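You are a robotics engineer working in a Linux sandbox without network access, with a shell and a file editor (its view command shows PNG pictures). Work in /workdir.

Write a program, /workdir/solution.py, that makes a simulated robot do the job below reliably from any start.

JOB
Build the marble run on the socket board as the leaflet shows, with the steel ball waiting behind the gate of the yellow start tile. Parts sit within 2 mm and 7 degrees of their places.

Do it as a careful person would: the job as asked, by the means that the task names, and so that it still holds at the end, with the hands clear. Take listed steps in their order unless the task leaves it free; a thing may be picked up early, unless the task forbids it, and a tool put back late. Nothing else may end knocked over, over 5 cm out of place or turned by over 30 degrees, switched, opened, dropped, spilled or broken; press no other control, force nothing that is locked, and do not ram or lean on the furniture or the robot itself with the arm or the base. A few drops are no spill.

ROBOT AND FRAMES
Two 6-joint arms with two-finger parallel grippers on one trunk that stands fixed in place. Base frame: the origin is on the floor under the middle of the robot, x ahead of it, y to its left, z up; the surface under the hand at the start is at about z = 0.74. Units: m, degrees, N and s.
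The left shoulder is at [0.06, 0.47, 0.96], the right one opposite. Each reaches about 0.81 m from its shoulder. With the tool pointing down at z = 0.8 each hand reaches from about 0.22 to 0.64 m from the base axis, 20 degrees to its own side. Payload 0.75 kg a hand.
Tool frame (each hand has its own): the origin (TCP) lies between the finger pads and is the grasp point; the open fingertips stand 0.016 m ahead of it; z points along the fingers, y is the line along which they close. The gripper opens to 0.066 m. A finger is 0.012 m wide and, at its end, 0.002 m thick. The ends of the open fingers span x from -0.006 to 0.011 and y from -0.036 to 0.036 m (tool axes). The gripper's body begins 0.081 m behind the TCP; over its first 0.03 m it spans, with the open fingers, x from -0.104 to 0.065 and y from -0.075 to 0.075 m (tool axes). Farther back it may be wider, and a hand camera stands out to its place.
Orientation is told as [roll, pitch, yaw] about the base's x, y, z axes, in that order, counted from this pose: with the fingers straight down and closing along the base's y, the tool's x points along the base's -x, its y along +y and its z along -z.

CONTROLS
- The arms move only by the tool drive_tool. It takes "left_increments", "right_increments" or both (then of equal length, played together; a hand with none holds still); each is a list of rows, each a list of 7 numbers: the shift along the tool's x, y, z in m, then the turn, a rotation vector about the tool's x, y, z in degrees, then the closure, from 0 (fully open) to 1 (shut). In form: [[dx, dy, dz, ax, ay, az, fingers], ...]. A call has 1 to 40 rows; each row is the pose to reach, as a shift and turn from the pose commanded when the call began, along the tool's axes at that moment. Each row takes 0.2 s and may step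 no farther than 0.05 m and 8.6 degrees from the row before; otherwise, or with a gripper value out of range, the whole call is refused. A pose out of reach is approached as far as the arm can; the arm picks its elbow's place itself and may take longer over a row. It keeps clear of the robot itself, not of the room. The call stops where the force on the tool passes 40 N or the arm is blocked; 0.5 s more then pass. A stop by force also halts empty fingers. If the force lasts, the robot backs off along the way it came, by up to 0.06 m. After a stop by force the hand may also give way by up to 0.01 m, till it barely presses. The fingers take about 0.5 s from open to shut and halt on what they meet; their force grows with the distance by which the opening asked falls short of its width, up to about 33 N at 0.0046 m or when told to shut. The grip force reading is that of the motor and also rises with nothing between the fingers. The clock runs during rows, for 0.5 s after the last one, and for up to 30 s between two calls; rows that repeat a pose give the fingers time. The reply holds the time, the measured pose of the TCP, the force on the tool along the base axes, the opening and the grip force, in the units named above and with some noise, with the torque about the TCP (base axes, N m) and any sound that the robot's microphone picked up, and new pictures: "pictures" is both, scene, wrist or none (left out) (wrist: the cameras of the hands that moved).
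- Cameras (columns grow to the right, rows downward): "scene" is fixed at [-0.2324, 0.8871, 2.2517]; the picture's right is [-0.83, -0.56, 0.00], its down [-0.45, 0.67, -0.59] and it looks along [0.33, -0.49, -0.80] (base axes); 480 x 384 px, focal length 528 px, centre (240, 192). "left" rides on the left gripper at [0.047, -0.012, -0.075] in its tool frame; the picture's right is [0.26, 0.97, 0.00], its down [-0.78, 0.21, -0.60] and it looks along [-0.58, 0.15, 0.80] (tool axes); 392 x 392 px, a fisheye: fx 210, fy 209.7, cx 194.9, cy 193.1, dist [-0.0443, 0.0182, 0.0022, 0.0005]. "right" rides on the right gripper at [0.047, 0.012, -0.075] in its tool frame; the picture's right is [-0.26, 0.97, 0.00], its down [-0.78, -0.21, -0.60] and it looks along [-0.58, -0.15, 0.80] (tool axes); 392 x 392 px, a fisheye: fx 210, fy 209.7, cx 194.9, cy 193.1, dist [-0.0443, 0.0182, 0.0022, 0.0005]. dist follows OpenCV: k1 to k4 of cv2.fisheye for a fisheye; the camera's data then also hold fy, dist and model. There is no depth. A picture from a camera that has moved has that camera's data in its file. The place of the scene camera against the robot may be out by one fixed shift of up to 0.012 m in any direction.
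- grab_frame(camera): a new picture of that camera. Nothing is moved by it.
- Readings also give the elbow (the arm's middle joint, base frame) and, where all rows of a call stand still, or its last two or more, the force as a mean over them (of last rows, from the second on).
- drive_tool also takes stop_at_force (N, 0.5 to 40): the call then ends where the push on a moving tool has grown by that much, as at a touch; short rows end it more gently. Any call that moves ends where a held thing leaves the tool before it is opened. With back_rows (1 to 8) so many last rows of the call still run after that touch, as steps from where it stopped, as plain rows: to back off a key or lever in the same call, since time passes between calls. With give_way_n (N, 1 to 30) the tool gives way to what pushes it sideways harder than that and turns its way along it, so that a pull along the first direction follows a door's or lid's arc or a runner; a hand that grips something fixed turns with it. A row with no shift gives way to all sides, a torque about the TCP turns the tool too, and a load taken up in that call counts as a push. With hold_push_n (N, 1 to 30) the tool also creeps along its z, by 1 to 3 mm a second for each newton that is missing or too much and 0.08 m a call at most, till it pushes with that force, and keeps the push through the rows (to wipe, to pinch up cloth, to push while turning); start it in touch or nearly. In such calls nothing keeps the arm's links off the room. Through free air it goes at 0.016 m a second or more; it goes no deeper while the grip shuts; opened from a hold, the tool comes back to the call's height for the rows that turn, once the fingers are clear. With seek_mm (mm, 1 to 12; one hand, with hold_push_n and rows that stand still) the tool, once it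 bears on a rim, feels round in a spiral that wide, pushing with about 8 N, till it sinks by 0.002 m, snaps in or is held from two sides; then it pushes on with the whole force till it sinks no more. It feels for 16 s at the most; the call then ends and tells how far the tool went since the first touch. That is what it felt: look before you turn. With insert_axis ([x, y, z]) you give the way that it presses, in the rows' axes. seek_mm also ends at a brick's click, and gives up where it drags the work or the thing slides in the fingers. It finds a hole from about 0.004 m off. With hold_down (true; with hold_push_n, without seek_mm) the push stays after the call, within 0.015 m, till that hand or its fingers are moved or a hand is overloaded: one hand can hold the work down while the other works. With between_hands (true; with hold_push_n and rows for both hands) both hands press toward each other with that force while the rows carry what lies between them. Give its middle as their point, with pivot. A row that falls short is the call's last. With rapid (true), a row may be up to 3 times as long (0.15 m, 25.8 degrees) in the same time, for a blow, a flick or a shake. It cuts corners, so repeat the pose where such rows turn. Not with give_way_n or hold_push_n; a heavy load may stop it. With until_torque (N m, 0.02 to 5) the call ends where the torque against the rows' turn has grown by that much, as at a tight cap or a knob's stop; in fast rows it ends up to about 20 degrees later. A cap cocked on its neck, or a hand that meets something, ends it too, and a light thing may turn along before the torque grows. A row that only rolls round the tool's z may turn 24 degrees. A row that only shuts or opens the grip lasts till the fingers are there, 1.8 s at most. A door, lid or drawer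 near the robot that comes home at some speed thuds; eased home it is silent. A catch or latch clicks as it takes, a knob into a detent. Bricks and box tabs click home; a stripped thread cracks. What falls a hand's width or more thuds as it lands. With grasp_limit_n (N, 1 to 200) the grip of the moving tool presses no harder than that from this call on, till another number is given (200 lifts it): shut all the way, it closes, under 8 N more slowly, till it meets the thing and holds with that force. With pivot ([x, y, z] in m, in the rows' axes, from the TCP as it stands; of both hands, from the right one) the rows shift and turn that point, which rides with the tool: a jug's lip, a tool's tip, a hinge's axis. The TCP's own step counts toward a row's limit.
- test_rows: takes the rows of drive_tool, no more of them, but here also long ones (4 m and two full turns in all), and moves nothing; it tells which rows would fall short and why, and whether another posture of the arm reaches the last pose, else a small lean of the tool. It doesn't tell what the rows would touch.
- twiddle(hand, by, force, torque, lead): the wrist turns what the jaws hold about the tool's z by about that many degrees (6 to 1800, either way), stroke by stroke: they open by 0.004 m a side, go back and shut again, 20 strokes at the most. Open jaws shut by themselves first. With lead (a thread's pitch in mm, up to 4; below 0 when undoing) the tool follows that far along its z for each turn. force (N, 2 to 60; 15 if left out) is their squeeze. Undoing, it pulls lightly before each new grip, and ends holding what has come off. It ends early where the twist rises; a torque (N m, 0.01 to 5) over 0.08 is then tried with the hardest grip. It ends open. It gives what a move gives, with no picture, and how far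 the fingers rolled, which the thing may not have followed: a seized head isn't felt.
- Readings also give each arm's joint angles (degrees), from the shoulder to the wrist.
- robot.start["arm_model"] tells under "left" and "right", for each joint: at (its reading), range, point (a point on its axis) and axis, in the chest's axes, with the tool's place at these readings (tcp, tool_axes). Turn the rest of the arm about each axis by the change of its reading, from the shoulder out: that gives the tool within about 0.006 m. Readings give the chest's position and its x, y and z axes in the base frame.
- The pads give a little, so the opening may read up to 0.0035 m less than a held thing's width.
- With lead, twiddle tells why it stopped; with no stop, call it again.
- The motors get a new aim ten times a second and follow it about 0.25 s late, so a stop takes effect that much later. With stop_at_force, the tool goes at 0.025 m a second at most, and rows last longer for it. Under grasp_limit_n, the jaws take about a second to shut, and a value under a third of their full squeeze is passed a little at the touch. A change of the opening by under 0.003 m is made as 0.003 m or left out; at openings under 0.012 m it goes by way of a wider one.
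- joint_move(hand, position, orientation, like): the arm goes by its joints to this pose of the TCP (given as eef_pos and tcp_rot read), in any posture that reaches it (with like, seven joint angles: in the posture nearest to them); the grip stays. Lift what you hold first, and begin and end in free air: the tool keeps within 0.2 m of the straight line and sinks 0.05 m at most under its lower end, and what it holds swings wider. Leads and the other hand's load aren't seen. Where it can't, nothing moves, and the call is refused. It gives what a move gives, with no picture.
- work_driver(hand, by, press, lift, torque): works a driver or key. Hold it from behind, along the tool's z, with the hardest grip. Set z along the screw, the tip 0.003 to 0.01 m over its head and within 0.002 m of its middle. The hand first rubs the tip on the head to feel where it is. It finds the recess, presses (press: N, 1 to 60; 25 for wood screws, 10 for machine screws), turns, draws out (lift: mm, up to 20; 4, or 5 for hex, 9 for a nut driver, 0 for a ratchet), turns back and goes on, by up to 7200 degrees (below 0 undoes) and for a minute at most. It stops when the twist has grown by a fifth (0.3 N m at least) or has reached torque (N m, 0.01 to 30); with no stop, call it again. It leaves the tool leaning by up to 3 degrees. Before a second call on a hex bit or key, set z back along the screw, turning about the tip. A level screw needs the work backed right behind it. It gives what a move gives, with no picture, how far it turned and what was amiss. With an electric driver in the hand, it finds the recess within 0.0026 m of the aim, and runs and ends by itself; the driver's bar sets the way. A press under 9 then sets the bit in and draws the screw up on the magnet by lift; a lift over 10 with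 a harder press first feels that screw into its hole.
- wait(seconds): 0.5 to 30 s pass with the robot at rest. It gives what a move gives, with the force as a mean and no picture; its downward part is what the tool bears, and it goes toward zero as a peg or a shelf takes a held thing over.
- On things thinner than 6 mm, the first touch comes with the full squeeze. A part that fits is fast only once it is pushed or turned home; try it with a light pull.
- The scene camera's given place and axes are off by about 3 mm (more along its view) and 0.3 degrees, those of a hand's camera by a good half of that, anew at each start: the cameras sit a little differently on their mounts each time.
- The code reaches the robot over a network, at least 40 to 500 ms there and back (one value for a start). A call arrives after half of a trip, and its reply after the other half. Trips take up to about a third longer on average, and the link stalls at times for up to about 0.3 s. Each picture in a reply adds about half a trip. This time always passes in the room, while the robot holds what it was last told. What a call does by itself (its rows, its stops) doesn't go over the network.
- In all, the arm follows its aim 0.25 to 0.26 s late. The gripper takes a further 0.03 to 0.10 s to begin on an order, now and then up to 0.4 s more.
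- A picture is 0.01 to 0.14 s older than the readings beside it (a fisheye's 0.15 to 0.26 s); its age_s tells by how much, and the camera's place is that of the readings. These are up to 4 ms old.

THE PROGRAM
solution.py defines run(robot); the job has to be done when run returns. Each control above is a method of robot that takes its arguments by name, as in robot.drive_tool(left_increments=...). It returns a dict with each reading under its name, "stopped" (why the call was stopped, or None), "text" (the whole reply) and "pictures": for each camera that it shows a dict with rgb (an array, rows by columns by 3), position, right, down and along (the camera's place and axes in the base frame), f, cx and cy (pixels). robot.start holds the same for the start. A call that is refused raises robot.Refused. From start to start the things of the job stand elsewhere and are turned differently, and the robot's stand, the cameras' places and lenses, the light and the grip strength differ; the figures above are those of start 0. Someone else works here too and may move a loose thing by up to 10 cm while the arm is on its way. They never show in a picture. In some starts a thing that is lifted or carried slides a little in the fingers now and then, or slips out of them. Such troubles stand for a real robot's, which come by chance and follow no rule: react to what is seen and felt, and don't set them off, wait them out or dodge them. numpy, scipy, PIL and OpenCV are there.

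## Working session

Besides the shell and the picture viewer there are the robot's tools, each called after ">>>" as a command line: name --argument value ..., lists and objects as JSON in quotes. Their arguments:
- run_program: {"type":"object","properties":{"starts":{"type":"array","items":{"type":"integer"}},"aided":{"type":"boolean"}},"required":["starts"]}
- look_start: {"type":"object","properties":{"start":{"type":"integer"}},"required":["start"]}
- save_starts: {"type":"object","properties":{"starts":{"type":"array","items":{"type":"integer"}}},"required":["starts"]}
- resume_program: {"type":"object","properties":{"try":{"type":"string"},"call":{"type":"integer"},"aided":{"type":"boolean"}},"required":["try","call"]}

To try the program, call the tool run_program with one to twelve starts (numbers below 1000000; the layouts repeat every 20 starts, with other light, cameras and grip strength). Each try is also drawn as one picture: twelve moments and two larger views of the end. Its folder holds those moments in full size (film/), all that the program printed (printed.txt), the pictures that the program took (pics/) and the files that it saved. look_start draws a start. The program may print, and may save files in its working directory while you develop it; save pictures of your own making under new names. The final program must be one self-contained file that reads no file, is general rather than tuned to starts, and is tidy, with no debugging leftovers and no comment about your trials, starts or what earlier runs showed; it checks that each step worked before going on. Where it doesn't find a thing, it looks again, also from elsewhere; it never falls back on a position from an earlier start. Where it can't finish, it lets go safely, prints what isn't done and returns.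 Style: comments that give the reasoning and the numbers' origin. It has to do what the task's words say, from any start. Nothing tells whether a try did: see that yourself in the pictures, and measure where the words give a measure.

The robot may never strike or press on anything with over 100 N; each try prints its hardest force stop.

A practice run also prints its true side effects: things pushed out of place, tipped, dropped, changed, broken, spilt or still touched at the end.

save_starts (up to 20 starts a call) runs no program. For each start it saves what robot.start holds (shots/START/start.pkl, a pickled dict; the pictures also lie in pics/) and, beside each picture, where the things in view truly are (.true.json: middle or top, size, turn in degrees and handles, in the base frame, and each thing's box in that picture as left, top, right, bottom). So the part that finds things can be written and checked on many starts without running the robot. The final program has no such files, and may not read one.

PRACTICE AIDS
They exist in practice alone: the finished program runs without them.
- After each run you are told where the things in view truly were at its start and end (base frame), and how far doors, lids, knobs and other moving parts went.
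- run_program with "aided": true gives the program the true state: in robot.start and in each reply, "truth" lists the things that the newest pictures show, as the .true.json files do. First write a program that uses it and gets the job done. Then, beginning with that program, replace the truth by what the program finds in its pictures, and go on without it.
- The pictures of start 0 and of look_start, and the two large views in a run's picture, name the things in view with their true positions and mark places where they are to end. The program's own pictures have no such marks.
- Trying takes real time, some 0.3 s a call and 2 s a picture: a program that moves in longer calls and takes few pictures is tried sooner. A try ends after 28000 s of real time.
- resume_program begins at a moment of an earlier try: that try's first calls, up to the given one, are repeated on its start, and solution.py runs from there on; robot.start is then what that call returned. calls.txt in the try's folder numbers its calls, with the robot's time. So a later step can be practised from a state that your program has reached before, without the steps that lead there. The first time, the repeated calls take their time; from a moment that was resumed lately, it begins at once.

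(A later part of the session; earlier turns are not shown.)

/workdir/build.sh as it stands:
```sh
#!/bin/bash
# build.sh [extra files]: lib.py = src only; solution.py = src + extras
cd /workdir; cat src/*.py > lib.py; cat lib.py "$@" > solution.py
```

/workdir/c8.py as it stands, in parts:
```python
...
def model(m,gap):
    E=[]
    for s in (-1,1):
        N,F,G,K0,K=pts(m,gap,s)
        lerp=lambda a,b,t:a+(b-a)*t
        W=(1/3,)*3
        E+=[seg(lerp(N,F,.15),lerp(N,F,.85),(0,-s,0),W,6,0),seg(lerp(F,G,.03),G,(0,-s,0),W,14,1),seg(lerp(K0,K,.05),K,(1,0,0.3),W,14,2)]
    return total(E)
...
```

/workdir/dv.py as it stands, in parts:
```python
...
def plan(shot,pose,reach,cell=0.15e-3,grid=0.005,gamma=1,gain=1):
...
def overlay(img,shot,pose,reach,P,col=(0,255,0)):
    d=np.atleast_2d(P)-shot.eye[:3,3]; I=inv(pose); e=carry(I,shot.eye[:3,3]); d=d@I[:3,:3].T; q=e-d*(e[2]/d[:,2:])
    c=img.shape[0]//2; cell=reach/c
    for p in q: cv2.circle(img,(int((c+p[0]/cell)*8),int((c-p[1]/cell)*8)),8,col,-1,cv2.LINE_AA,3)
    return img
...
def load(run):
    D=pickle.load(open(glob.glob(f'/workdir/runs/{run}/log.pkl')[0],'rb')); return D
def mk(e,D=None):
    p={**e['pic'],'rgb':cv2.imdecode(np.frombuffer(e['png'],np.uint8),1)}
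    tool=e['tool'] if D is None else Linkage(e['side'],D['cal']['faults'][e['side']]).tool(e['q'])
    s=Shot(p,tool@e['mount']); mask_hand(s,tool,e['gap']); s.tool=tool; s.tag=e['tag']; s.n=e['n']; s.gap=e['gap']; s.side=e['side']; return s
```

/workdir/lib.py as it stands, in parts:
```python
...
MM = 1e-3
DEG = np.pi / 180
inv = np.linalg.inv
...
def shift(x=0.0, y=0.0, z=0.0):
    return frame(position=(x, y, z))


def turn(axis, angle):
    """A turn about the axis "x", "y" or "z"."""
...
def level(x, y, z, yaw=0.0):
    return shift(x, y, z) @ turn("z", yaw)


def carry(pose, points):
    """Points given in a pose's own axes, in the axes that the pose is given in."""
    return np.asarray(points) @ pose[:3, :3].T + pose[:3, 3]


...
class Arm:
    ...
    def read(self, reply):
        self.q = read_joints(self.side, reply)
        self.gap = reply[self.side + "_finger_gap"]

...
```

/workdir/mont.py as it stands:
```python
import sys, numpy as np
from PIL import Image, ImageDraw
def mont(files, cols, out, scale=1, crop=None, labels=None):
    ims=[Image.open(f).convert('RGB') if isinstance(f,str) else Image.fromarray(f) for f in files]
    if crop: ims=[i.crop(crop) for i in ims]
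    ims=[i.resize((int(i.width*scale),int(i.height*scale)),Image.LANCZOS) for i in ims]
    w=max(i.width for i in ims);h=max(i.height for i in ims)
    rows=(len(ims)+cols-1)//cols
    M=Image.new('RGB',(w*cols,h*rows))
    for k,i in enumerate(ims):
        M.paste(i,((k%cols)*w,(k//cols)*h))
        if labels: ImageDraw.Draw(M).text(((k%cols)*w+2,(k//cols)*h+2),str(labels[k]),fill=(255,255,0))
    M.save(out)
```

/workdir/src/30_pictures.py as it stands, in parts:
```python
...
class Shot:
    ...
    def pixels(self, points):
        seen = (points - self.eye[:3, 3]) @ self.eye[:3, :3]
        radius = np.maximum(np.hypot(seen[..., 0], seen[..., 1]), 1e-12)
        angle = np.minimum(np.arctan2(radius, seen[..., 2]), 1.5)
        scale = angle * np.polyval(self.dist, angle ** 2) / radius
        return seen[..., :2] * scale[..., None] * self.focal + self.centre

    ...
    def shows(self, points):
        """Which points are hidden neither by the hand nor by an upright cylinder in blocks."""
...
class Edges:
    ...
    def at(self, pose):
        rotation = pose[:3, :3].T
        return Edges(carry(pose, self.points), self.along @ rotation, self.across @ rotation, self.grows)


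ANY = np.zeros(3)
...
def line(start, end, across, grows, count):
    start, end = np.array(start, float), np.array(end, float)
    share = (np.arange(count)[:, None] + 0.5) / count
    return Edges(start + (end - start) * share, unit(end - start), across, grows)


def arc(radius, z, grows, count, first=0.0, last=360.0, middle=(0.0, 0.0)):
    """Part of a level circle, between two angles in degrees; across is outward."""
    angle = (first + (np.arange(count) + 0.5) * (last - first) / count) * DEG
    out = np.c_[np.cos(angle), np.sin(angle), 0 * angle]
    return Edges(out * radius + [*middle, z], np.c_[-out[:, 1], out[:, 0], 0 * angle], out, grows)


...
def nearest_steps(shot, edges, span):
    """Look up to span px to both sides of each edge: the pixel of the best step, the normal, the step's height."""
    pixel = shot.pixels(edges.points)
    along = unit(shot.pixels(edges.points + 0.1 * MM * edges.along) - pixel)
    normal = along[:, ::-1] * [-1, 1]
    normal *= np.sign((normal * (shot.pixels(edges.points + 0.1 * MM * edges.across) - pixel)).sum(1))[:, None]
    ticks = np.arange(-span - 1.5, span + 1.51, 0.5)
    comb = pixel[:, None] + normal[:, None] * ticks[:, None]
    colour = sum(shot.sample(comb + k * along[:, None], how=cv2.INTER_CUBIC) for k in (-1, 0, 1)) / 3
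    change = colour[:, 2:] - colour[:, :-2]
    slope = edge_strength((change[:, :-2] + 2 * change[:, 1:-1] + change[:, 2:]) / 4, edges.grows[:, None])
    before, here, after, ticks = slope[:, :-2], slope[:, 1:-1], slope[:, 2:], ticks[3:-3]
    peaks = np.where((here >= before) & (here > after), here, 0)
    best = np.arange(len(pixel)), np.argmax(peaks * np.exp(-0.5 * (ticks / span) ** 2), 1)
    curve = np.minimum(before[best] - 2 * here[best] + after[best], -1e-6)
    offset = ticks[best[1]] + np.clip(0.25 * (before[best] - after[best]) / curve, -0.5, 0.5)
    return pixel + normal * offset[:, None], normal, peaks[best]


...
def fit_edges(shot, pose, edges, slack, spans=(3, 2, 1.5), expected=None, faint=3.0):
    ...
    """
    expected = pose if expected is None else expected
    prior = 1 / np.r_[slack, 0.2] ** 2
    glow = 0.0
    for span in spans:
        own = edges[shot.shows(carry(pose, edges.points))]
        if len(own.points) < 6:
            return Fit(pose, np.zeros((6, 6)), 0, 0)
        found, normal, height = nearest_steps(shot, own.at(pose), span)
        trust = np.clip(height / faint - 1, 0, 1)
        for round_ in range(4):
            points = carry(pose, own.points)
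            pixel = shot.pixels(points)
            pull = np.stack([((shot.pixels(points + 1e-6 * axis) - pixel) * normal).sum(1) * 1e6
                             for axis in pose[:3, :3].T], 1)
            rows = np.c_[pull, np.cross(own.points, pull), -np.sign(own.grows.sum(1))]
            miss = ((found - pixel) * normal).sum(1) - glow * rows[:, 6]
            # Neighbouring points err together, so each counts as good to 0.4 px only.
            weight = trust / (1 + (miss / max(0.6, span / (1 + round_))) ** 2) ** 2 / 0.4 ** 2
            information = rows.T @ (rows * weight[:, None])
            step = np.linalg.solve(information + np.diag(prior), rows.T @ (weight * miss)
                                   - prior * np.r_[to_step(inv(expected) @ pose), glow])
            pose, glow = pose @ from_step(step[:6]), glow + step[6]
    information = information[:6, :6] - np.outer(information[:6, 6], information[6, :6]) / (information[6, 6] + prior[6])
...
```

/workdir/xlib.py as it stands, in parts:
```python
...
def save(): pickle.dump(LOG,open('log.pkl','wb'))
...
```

View /workdir/v/a.png

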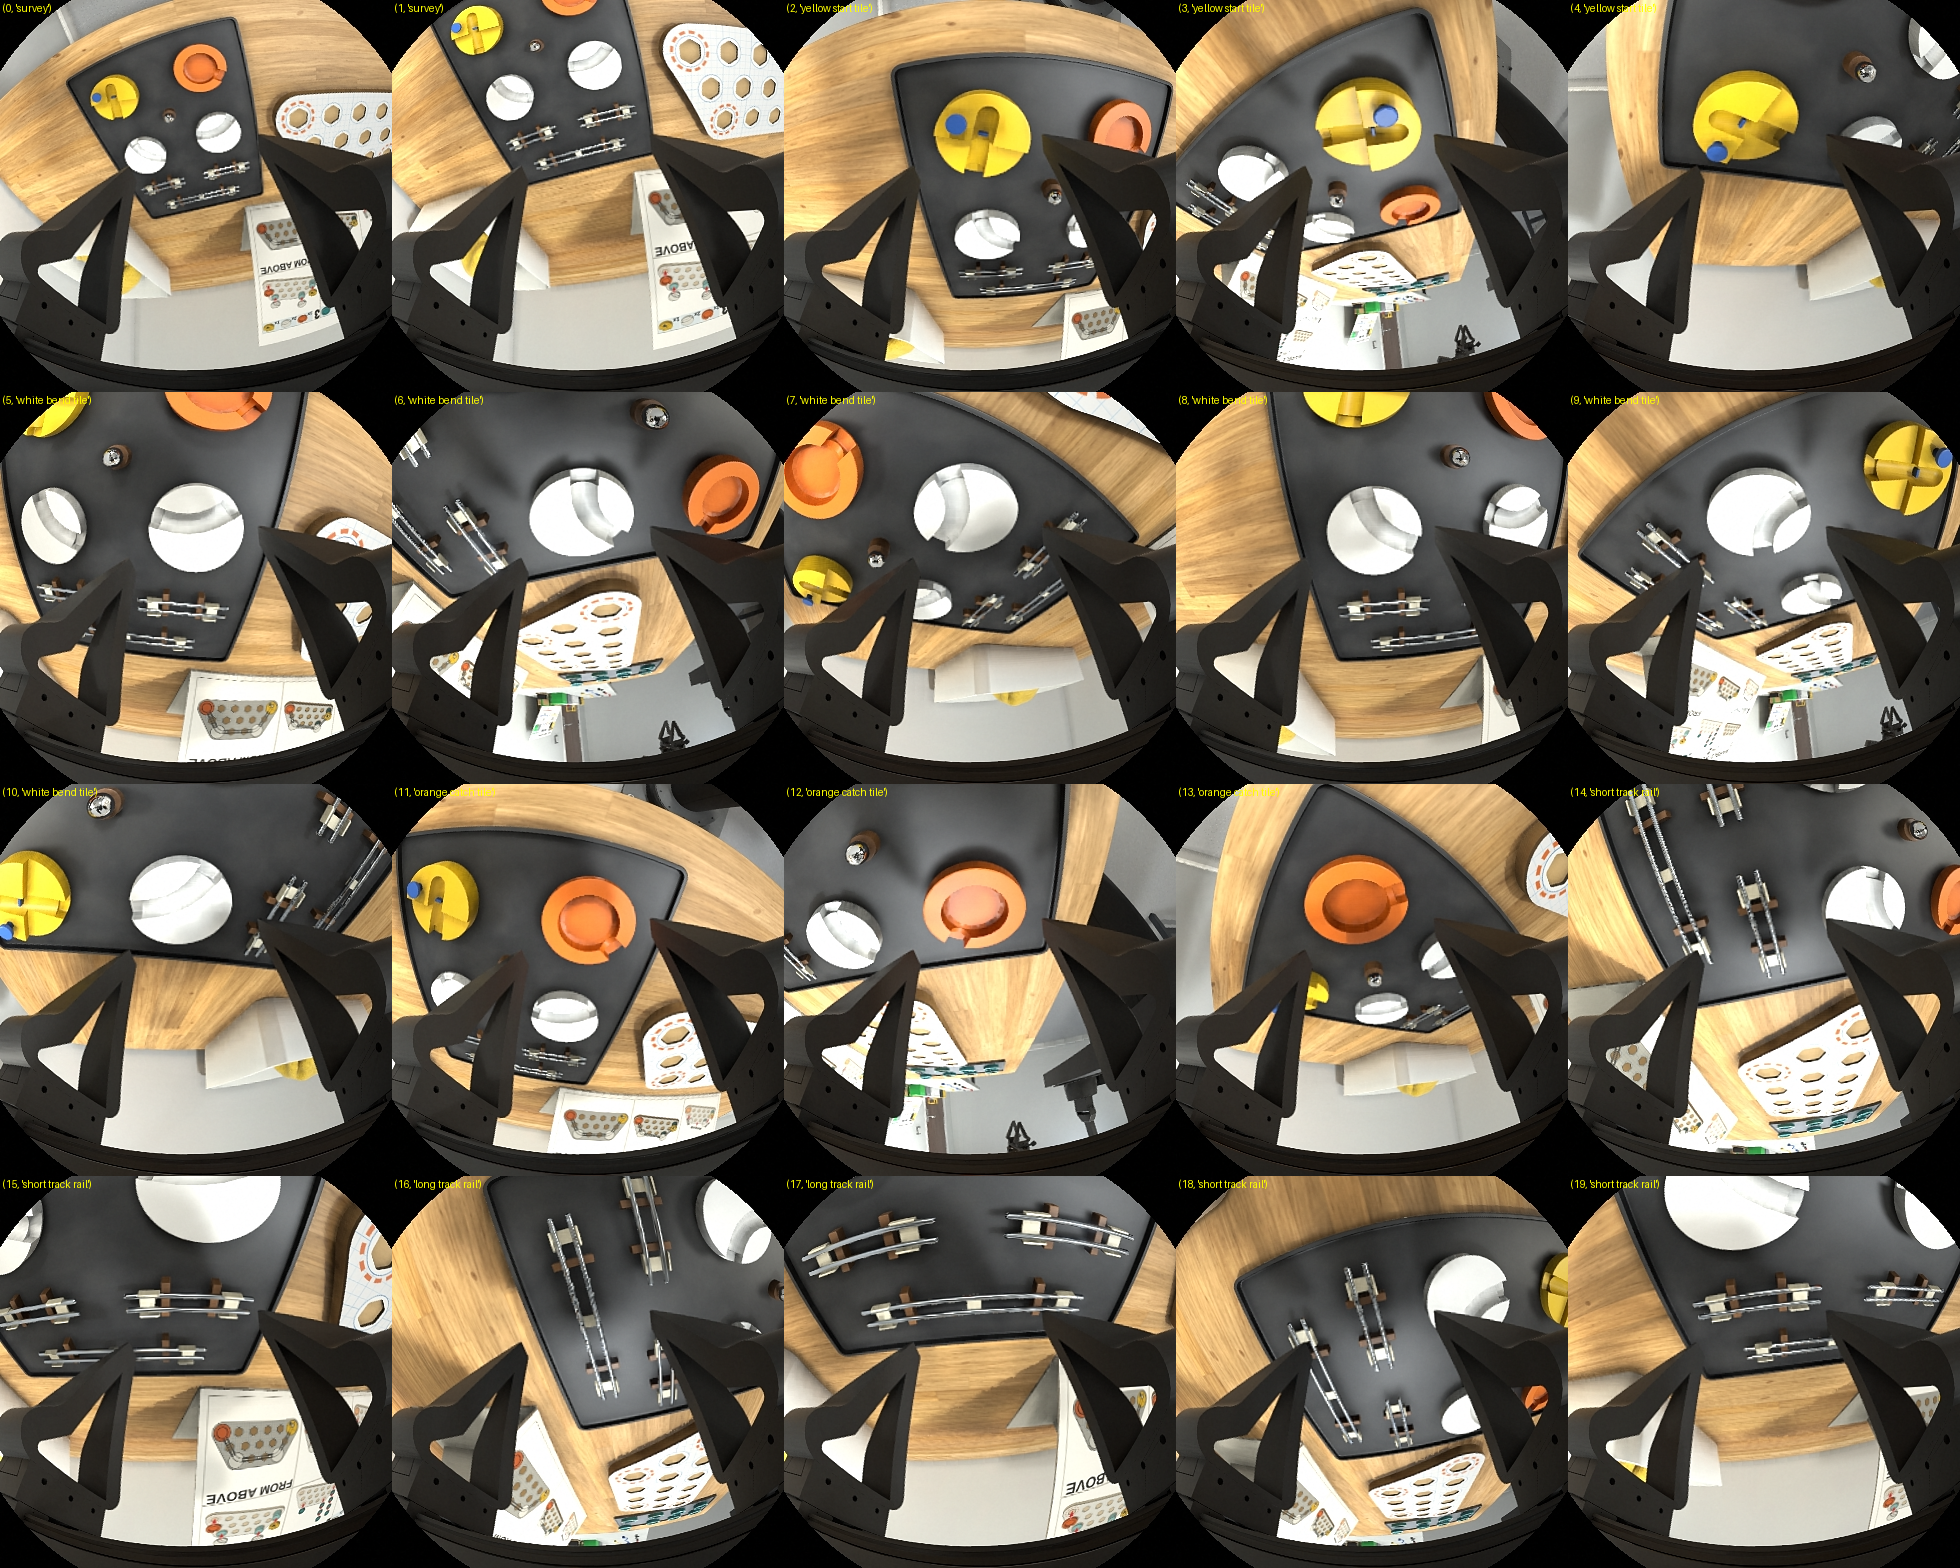

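```bash
cd /workdir && cat > m1.py <<'EOF'
from dv import *
D=load('008_start21'); S=[mk(e,D) for e in D['shots'] if e['tag'] not in('cal',)]
T=D['extra']['truth']; b=T[0]; G=D['cal']['board']@inv(level(*b['centre'][:2],.756,b['yaw']*DEG))
def tp(name,k=0,z=.757):
    t=[t for t in T if name in t['name']][k]; return G@level(*t['centre'][:2],z,t['yaw']*DEG)
EOF
python3 - <<'EOF'
from m1 import *
ims=[]
for k,vs in ((0,(14,15,17,5)),(1,(18,19,17,8))):
    for v in vs: ims.append(plan(S[v],tp('short',k,.755),0.045,0.1e-3,gamma=.8)[270:630])
mont(ims,2,'v/a.png')
EOF
```

```text
(no output)
```

View /workdir/v/a.png

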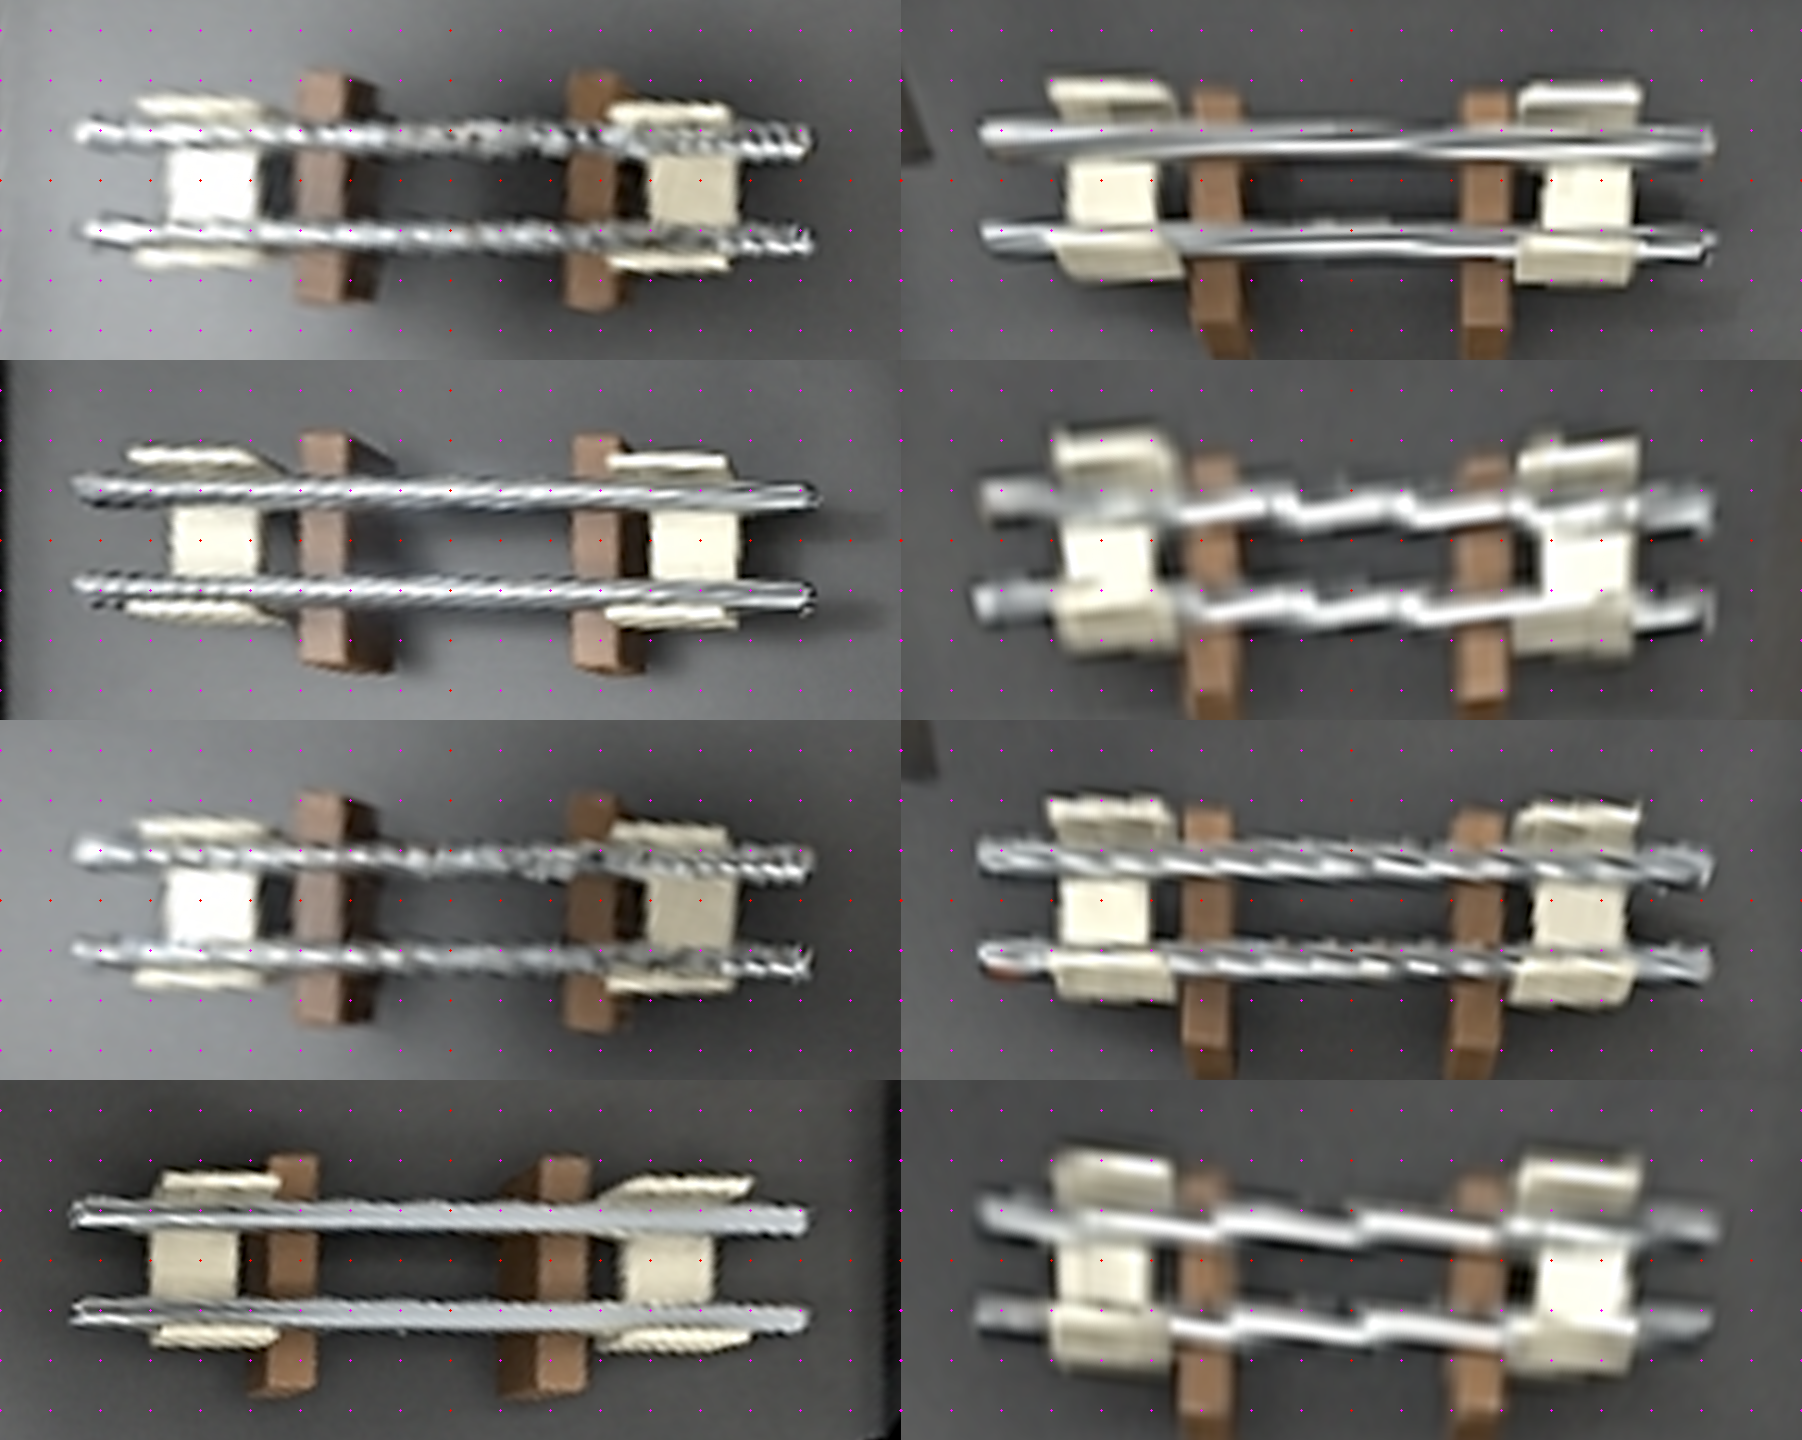

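```bash
cd /workdir && python3 - <<'EOF'
from m1 import *
ims=[]
for v in (16,17,14): ims.append(plan(S[v],tp('long',0,.755),0.075,0.1e-3,gamma=.8)[600:900])
from PIL import Image
row=[]
for name,k,vs,z in (('bend',0,(5,6,7),.757),('orange',0,(11,12,13),.757)):
    row.append(np.hstack([plan(S[v],tp(name,k,z),0.035,0.14e-3,gamma=2 if name=='bend' else 1) for v in vs])[:,:1501])
Image.fromarray(np.vstack(ims+row)).save('v/a.png')
EOF
```

```text
(no output)
```

View /workdir/v/a.png

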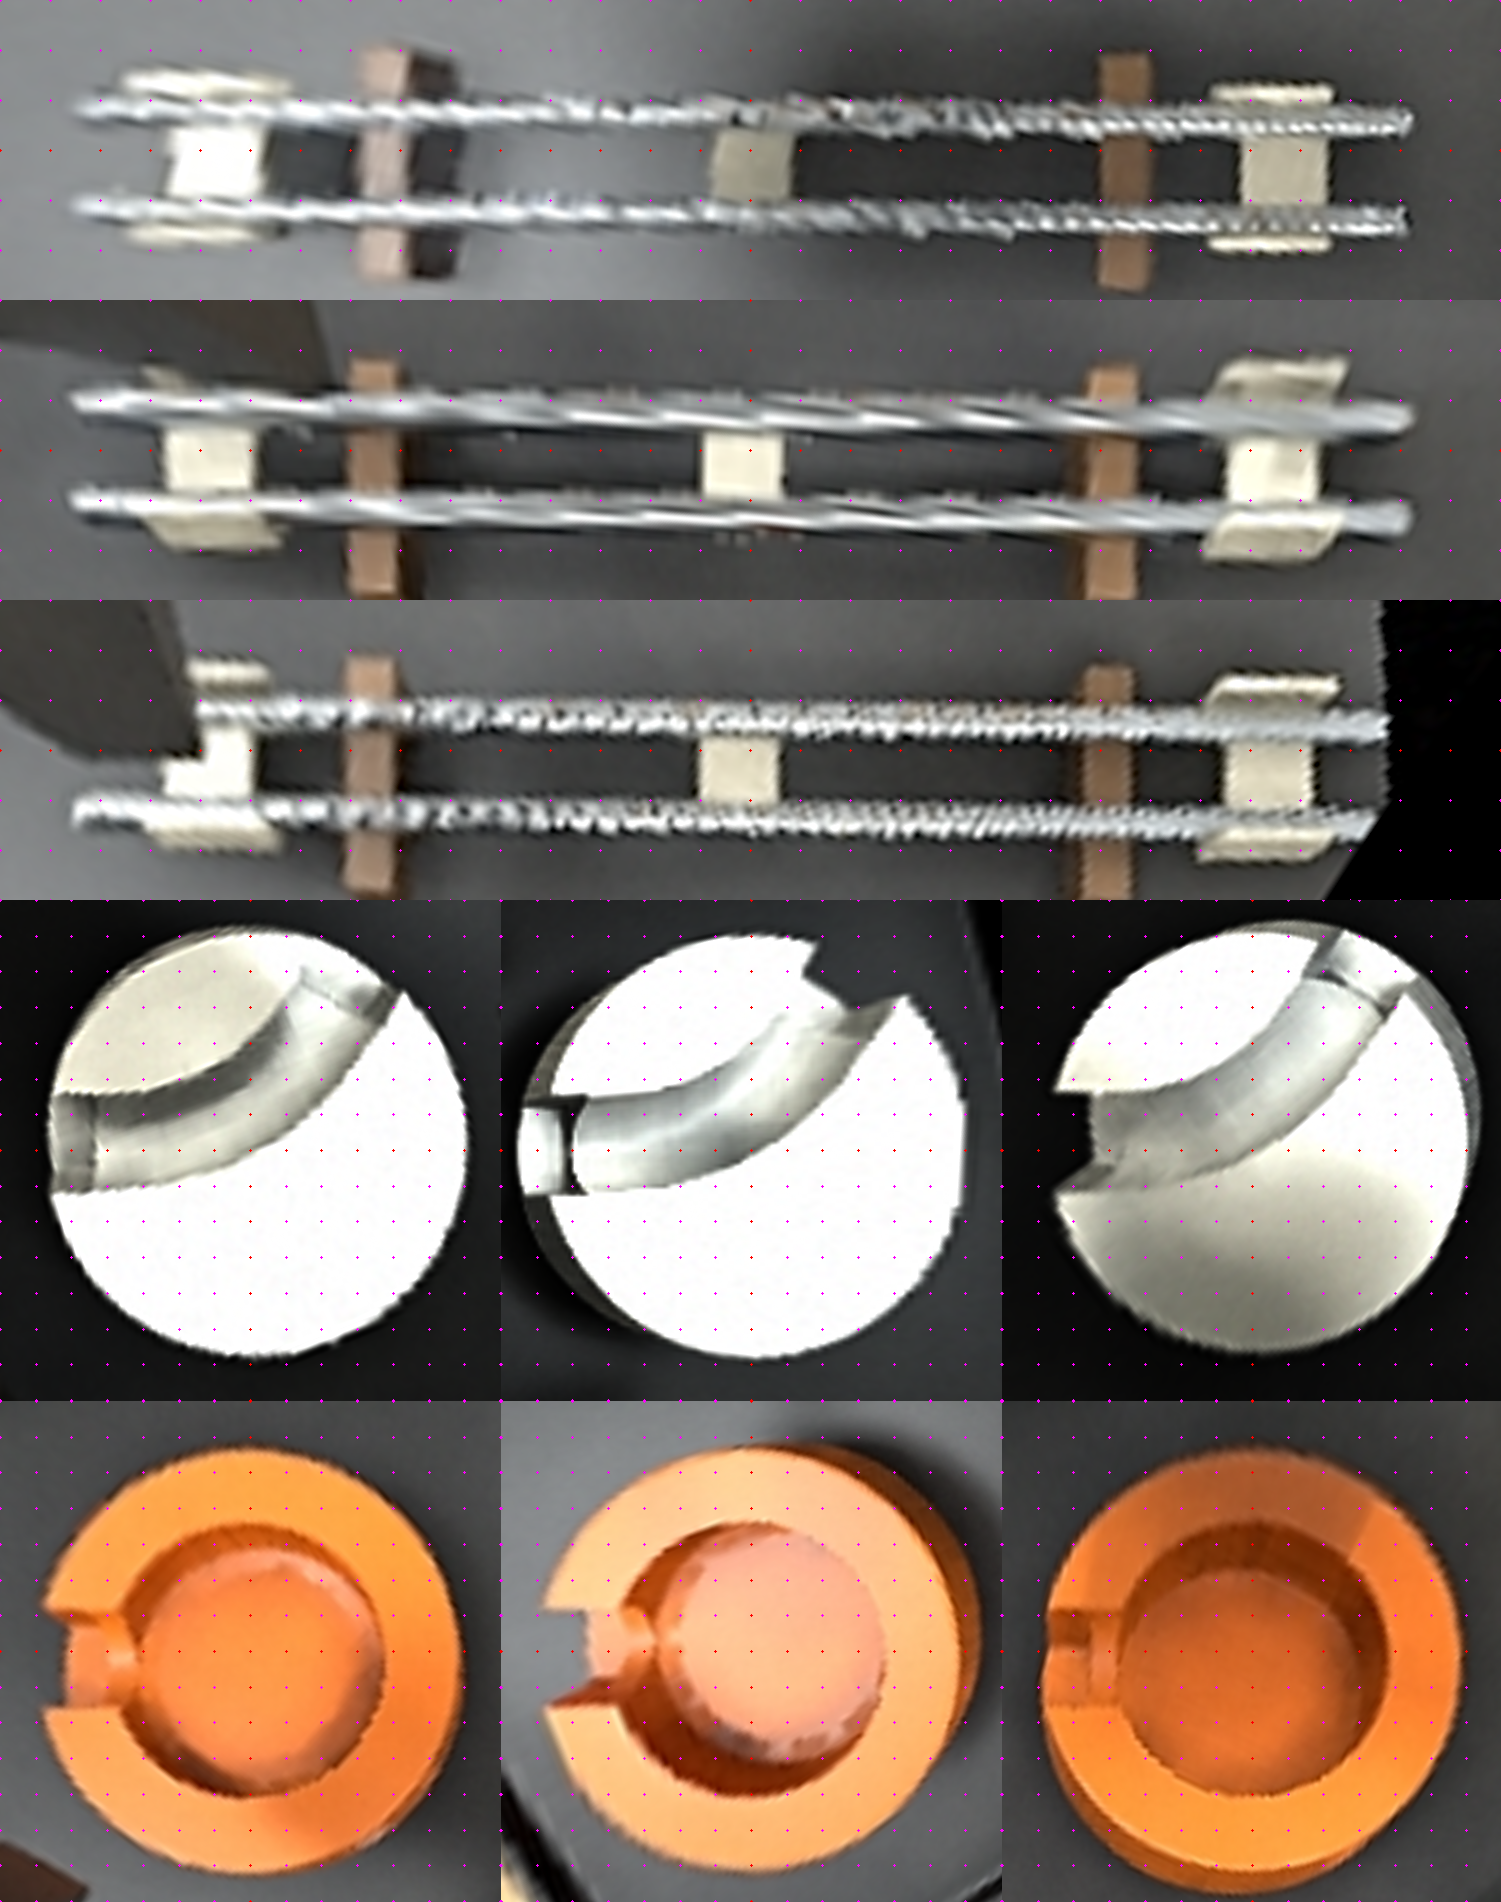

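```bash
cd /workdir && python3 - <<'EOF'
from m1 import *
from PIL import Image
row=[]
for z in (.757,.763):
    row.append(np.hstack([plan(S[v],tp('yellow',0,z),0.035,0.14e-3) for v in (2,3,4)]))
print(len(S),[s.tag for s in S[20:]])
L=pickle.load(open('runs/005_start0/log.pkl','rb'))
def crop(rgb,c,r): return cv2.resize(rgb[c[1]-r:c[1]+r,c[0]-r:c[0]+r].astype(np.uint8),(501,501),interpolation=cv2.INTER_CUBIC)
row.append(np.hstack([crop(L[87][2]['pictures']['right']['rgb'],(180,100),60),crop(L[95][2]['pictures']['right']['rgb'],(155,78),78),crop(L[97][2]['pictures']['right']['rgb'],(222,88),40)]))
Image.fromarray(np.vstack(row)).save('v/a.png')
EOF
```

```text
23 ['survey', 'survey', 'teal riser']
```

View /workdir/v/a.png

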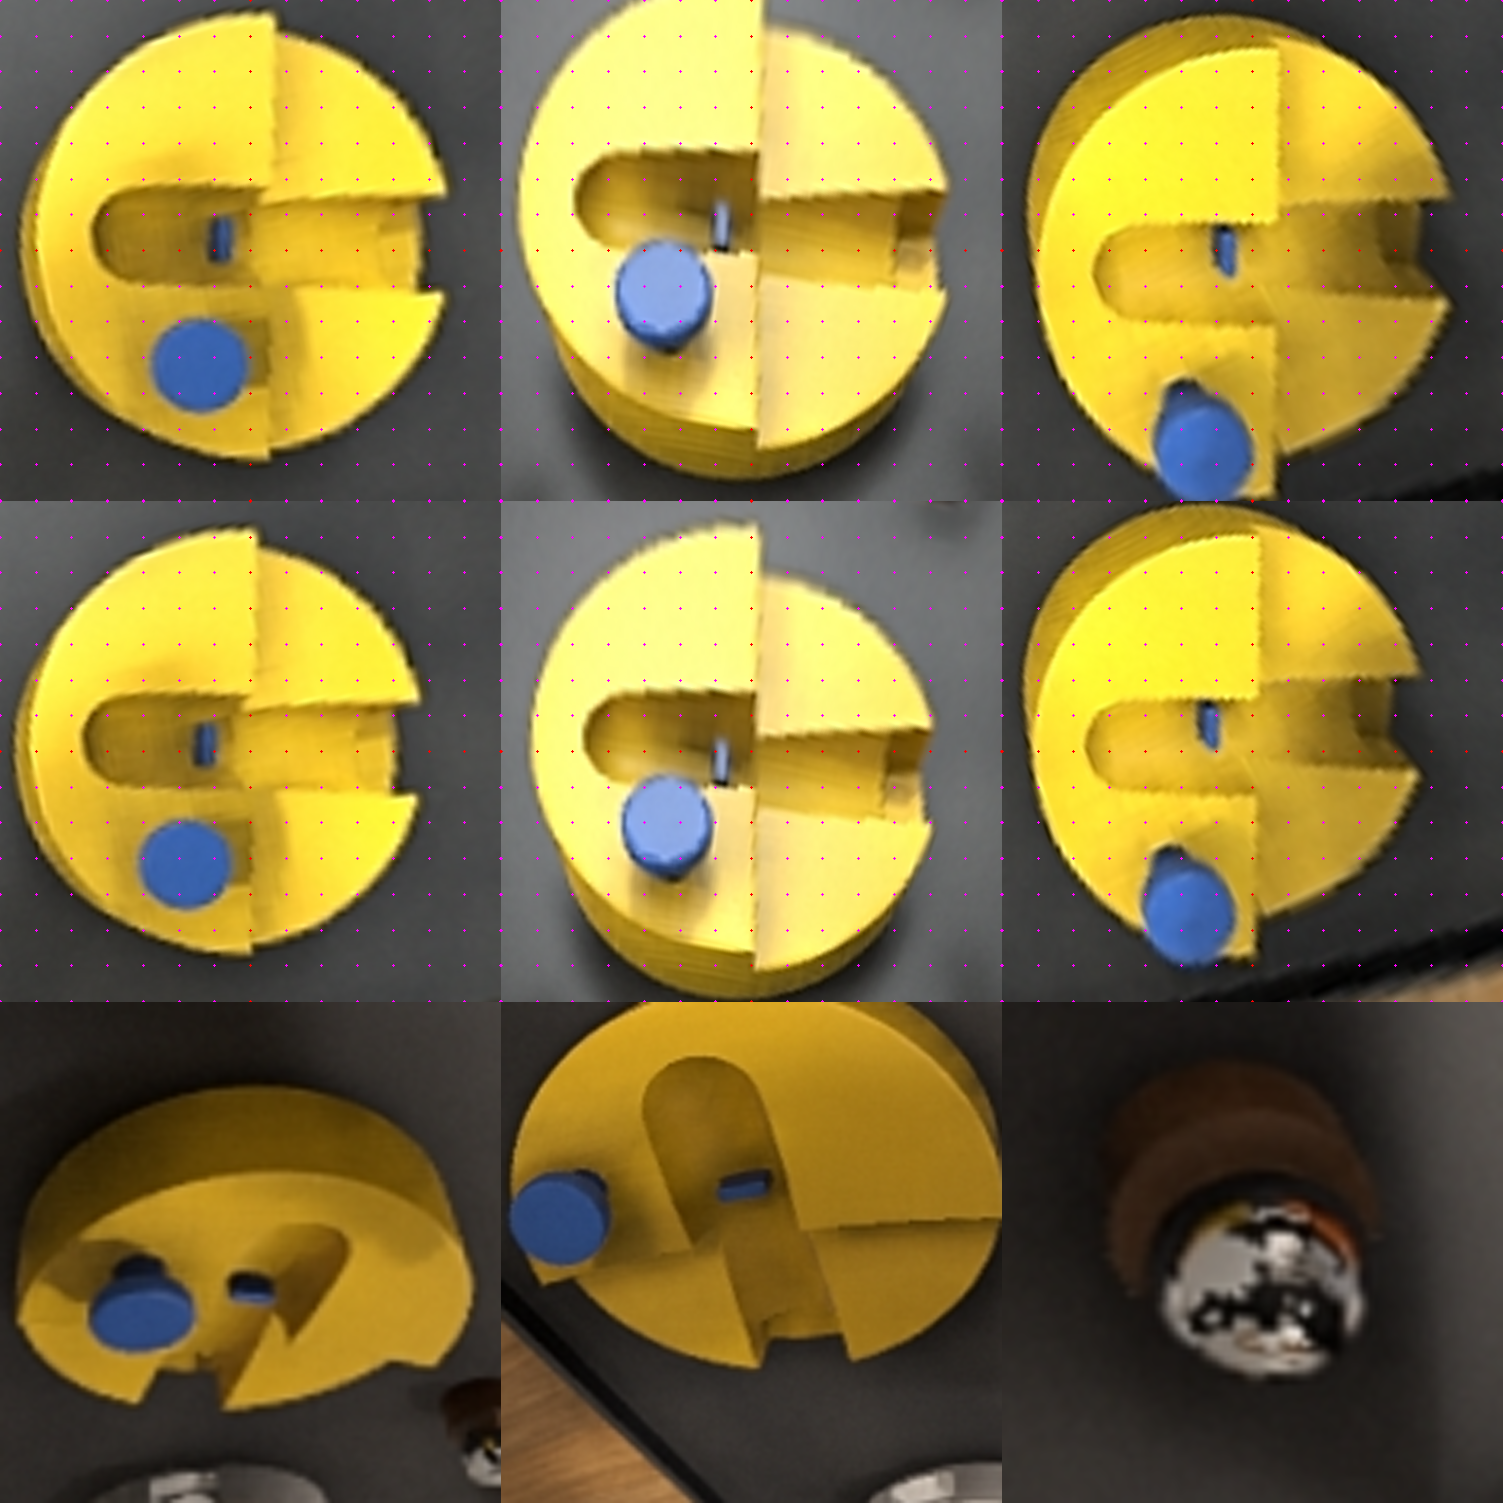

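```bash
cd /workdir && python3 - <<'EOF'
s=open('src/30_pictures.py').read()
s=s.replace('''the pixel of the best step, the normal, the step's height."""''','''the best step's pixel, the normal, the
    step's height, and +1 or -1 as the picture gets brighter or darker along the normal."""''')
s=s.replace("    return pixel + normal * offset[:, None], normal, peaks[best]\n","    return pixel + normal * offset[:, None], normal, peaks[best], np.sign(change[:, 2:-2][best].sum(-1))\n")
s=s.replace("found, normal, height = nearest_steps","found, normal, height, rises = nearest_steps").replace("-np.sign(own.grows.sum(1))]","-rises]")
open('src/30_pictures.py','w').write(s)
EOF
./build.sh; cat > mv.py <<'EOF'
from dv import *
from scipy.optimize import least_squares
def multi(groups,model,p0,free=None,spans=(4,3,2,1.5),faint=5,sig=1.0):
    """groups: list of (pose, shots); model(p,eye)->Edges ; p in mm"""
    p0=np.array(p0,float); n=len(p0); x=np.r_[p0,np.zeros(3*len(groups)),0,np.zeros(3*sum(len(g[1]) for g in groups))]
    def poses(x):
        k=n+3*len(groups)+1
        for g,(P,shots) in enumerate(groups):
            Q=P@level(x[n+3*g]*MM,x[n+3*g+1]*MM,0,x[n+3*g+2]*DEG)
            for s in shots: yield s,shift(*x[k:k+3]*MM)@Q; k+=3
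    for span in spans:
        obs=[]
        for s,Q in poses(x):
            eye=carry(inv(Q),s.eye[:3,3]); E=model(x[:n],eye).at(Q); f,nn,h,r=nearest_steps(s,E,span); obs.append((eye,f,nn,(h>faint)&s.shows(E.points),r))
        def res(x):
            R=[(((f-s.pixels(carry(Q,model(x[:n],eye).points)))*nn).sum(1)+x[n+3*len(groups)]*r)[ok] for (s,Q),(eye,f,nn,ok,r) in zip(poses(x),obs)]
            return np.r_[np.concatenate(R),(x[:n]-p0)*0.1/sig,x[n+3*len(groups)+1:]*1.5]
        r=least_squares(res,x,loss='cauchy',f_scale=max(.35,span/4),max_nfev=8); x=r.x
    J=r.jac; sd=np.sqrt(np.diag(np.linalg.pinv(J.T@J)))*0.3
    print('p',x[:n],'\nsd',sd[:n],'poses',x[n:n+3*len(groups)],'glow %.2f'%x[n+3*len(groups)],'med %.2f'%np.median(np.abs(r.fun)))
    return x[:n],list(poses(x))
def runset(run):
    D=load(run); S=[mk(e,D) for e in D['shots'] if e['tag'] not in('cal',)]
    T=D['extra']['truth']; b=T[0]; G=D['cal']['board']@inv(level(*b['centre'][:2],.756,b['yaw']*DEG))
    def tp(name,k=0,z=.747):
        t=[t for t in T if name in t['name']][k]; return G@level(*t['centre'][:2],z,t['yaw']*DEG)
    return S,tp
def sheet(p,PS,model,reach,z,cell=0.16e-3,gamma=1,rows=None):
    ims=[]
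    for s,Q in PS:
        im=plan(s,Q@shift(z=z),reach,cell,grid=0,gamma=gamma); overlay(im,s,Q@shift(z=z),reach,carry(Q,model(p,carry(inv(Q),s.eye[:3,3])).points)); ims.append(im if rows is None else im[rows[0]:rows[1]])
    return ims
EOF
cat > m2.py <<'EOF'
from mv import *
A=[runset('008_start21'),runset('008_start42')]
def L(a,b,n,c=(0,1,0),g=ANY): return line(np.array(a)*MM,np.array(b)*MM,c,g,n)
def bend(p,eye):
    r,z,w,t,wp,xp,zp=p
    E=arc(r*MM,z*MM,ANY,24,196,404)+arc(r*MM,z*MM,ANY,10,76,164)
    for s in (-1,1):
        E+=arc((t*3**.5+s*w)*MM,z*MM,ANY,12,272,328,(-t*MM,t*3**.5*MM))
        for a in (180,60): E+=L((23.5,s*wp,z),(28.3,s*wp,z),3).at(turn('z',a*DEG))
    return E
def orange(p,eye):
    r,z,rb,wp=p
    E=arc(r*MM,z*MM,ANY,36,-164,164)+arc(rb*MM,z*MM,ANY,24,-155,155)
    for s in (-1,1): E+=L((-23,s*wp,z),(-28.3,s*wp,z),4)
    return E
def yellow(p,eye):
    r,z,z2,xs,w,xe,wp,bx,by,bz,br,w2=p
    E=arc(r*MM,z2*MM,ANY,20,92,268)+arc(r*MM,z*MM,ANY,8,16,76)+arc(r*MM,z*MM,ANY,8,-76,-16)+arc(w*MM,z2*MM,ANY,8,90,270,(xe*MM,0))+arc(br*MM,bz*MM,ANY,12,0,360,(bx*MM,by*MM))
    for s in (-1,1): E+=L((xs,s*8,z2),(xs,s*28.5,z2),6,(1,0,0))+L((-14,s*w,z2),(1,s*w,z2),5)+L((8,s*w2,z),(21,s*wp,z),4)+L((22,s*wp,z),(28.3,s*wp,z),3)
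    return E
ims=[]
p,PS=multi([(tp('bend',k),[S[v] for v in vs]) for S,tp in A for k,vs in ((0,(5,6,7)),(1,(8,9,10)))],bend,[29.75,10,6.9,22.5,6.9,0,0]); ims+=sheet(p,PS[6:10],bend,.035,.01)
p,PS=multi([(tp('orange'),[S[v] for v in (11,12,13)]) for S,tp in A],orange,[29.75,10,19,6.9]); ims+=sheet(p,PS[2:6],orange,.035,.01)
p,PS=multi([(tp('yellow')@shift(-1*MM,.5*MM),[S[v] for v in (2,3,4)]) for S,tp in A],yellow,[29.75,10,16,2,6.9,-15,6.9,-8.5,-18,23,6,6]); ims+=sheet(p,PS[2:6],yellow,.035,.016)
mont(ims,4,'v/a.png')
EOF
python3 m2.py
```

```text
p [29.77  8.9   6.66 21.34  6.86 -0.   -0.  ] 
sd [0.08 0.23 0.07 0.1  0.07 3.   3.  ] poses [ 0.56  0.72 -0.5  -0.52  1.29 -0.57  0.72 -0.39 -0.01  0.3   0.58 -0.14] glow -0.13 med 0.14
p [29.59  9.72 19.19  6.79] 
sd [0.12 0.34 0.1  0.1 ] poses [-0.37 -1.28 -0.61 -0.24 -0.84 -0.04] glow -0.18 med 0.11
p [ 29.63  10.04  16.11   1.75   6.57 -15.54   6.74  -9.94 -16.91  23.47   5.91   6.  ] 
sd [0.12 0.41 0.39 0.05 0.06 0.08 0.07 0.07 0.08 0.38 0.05 0.09] poses [-0.29  0.88 -0.89  1.07 -0.17 -0.13] glow -0.14 med 0.13
```

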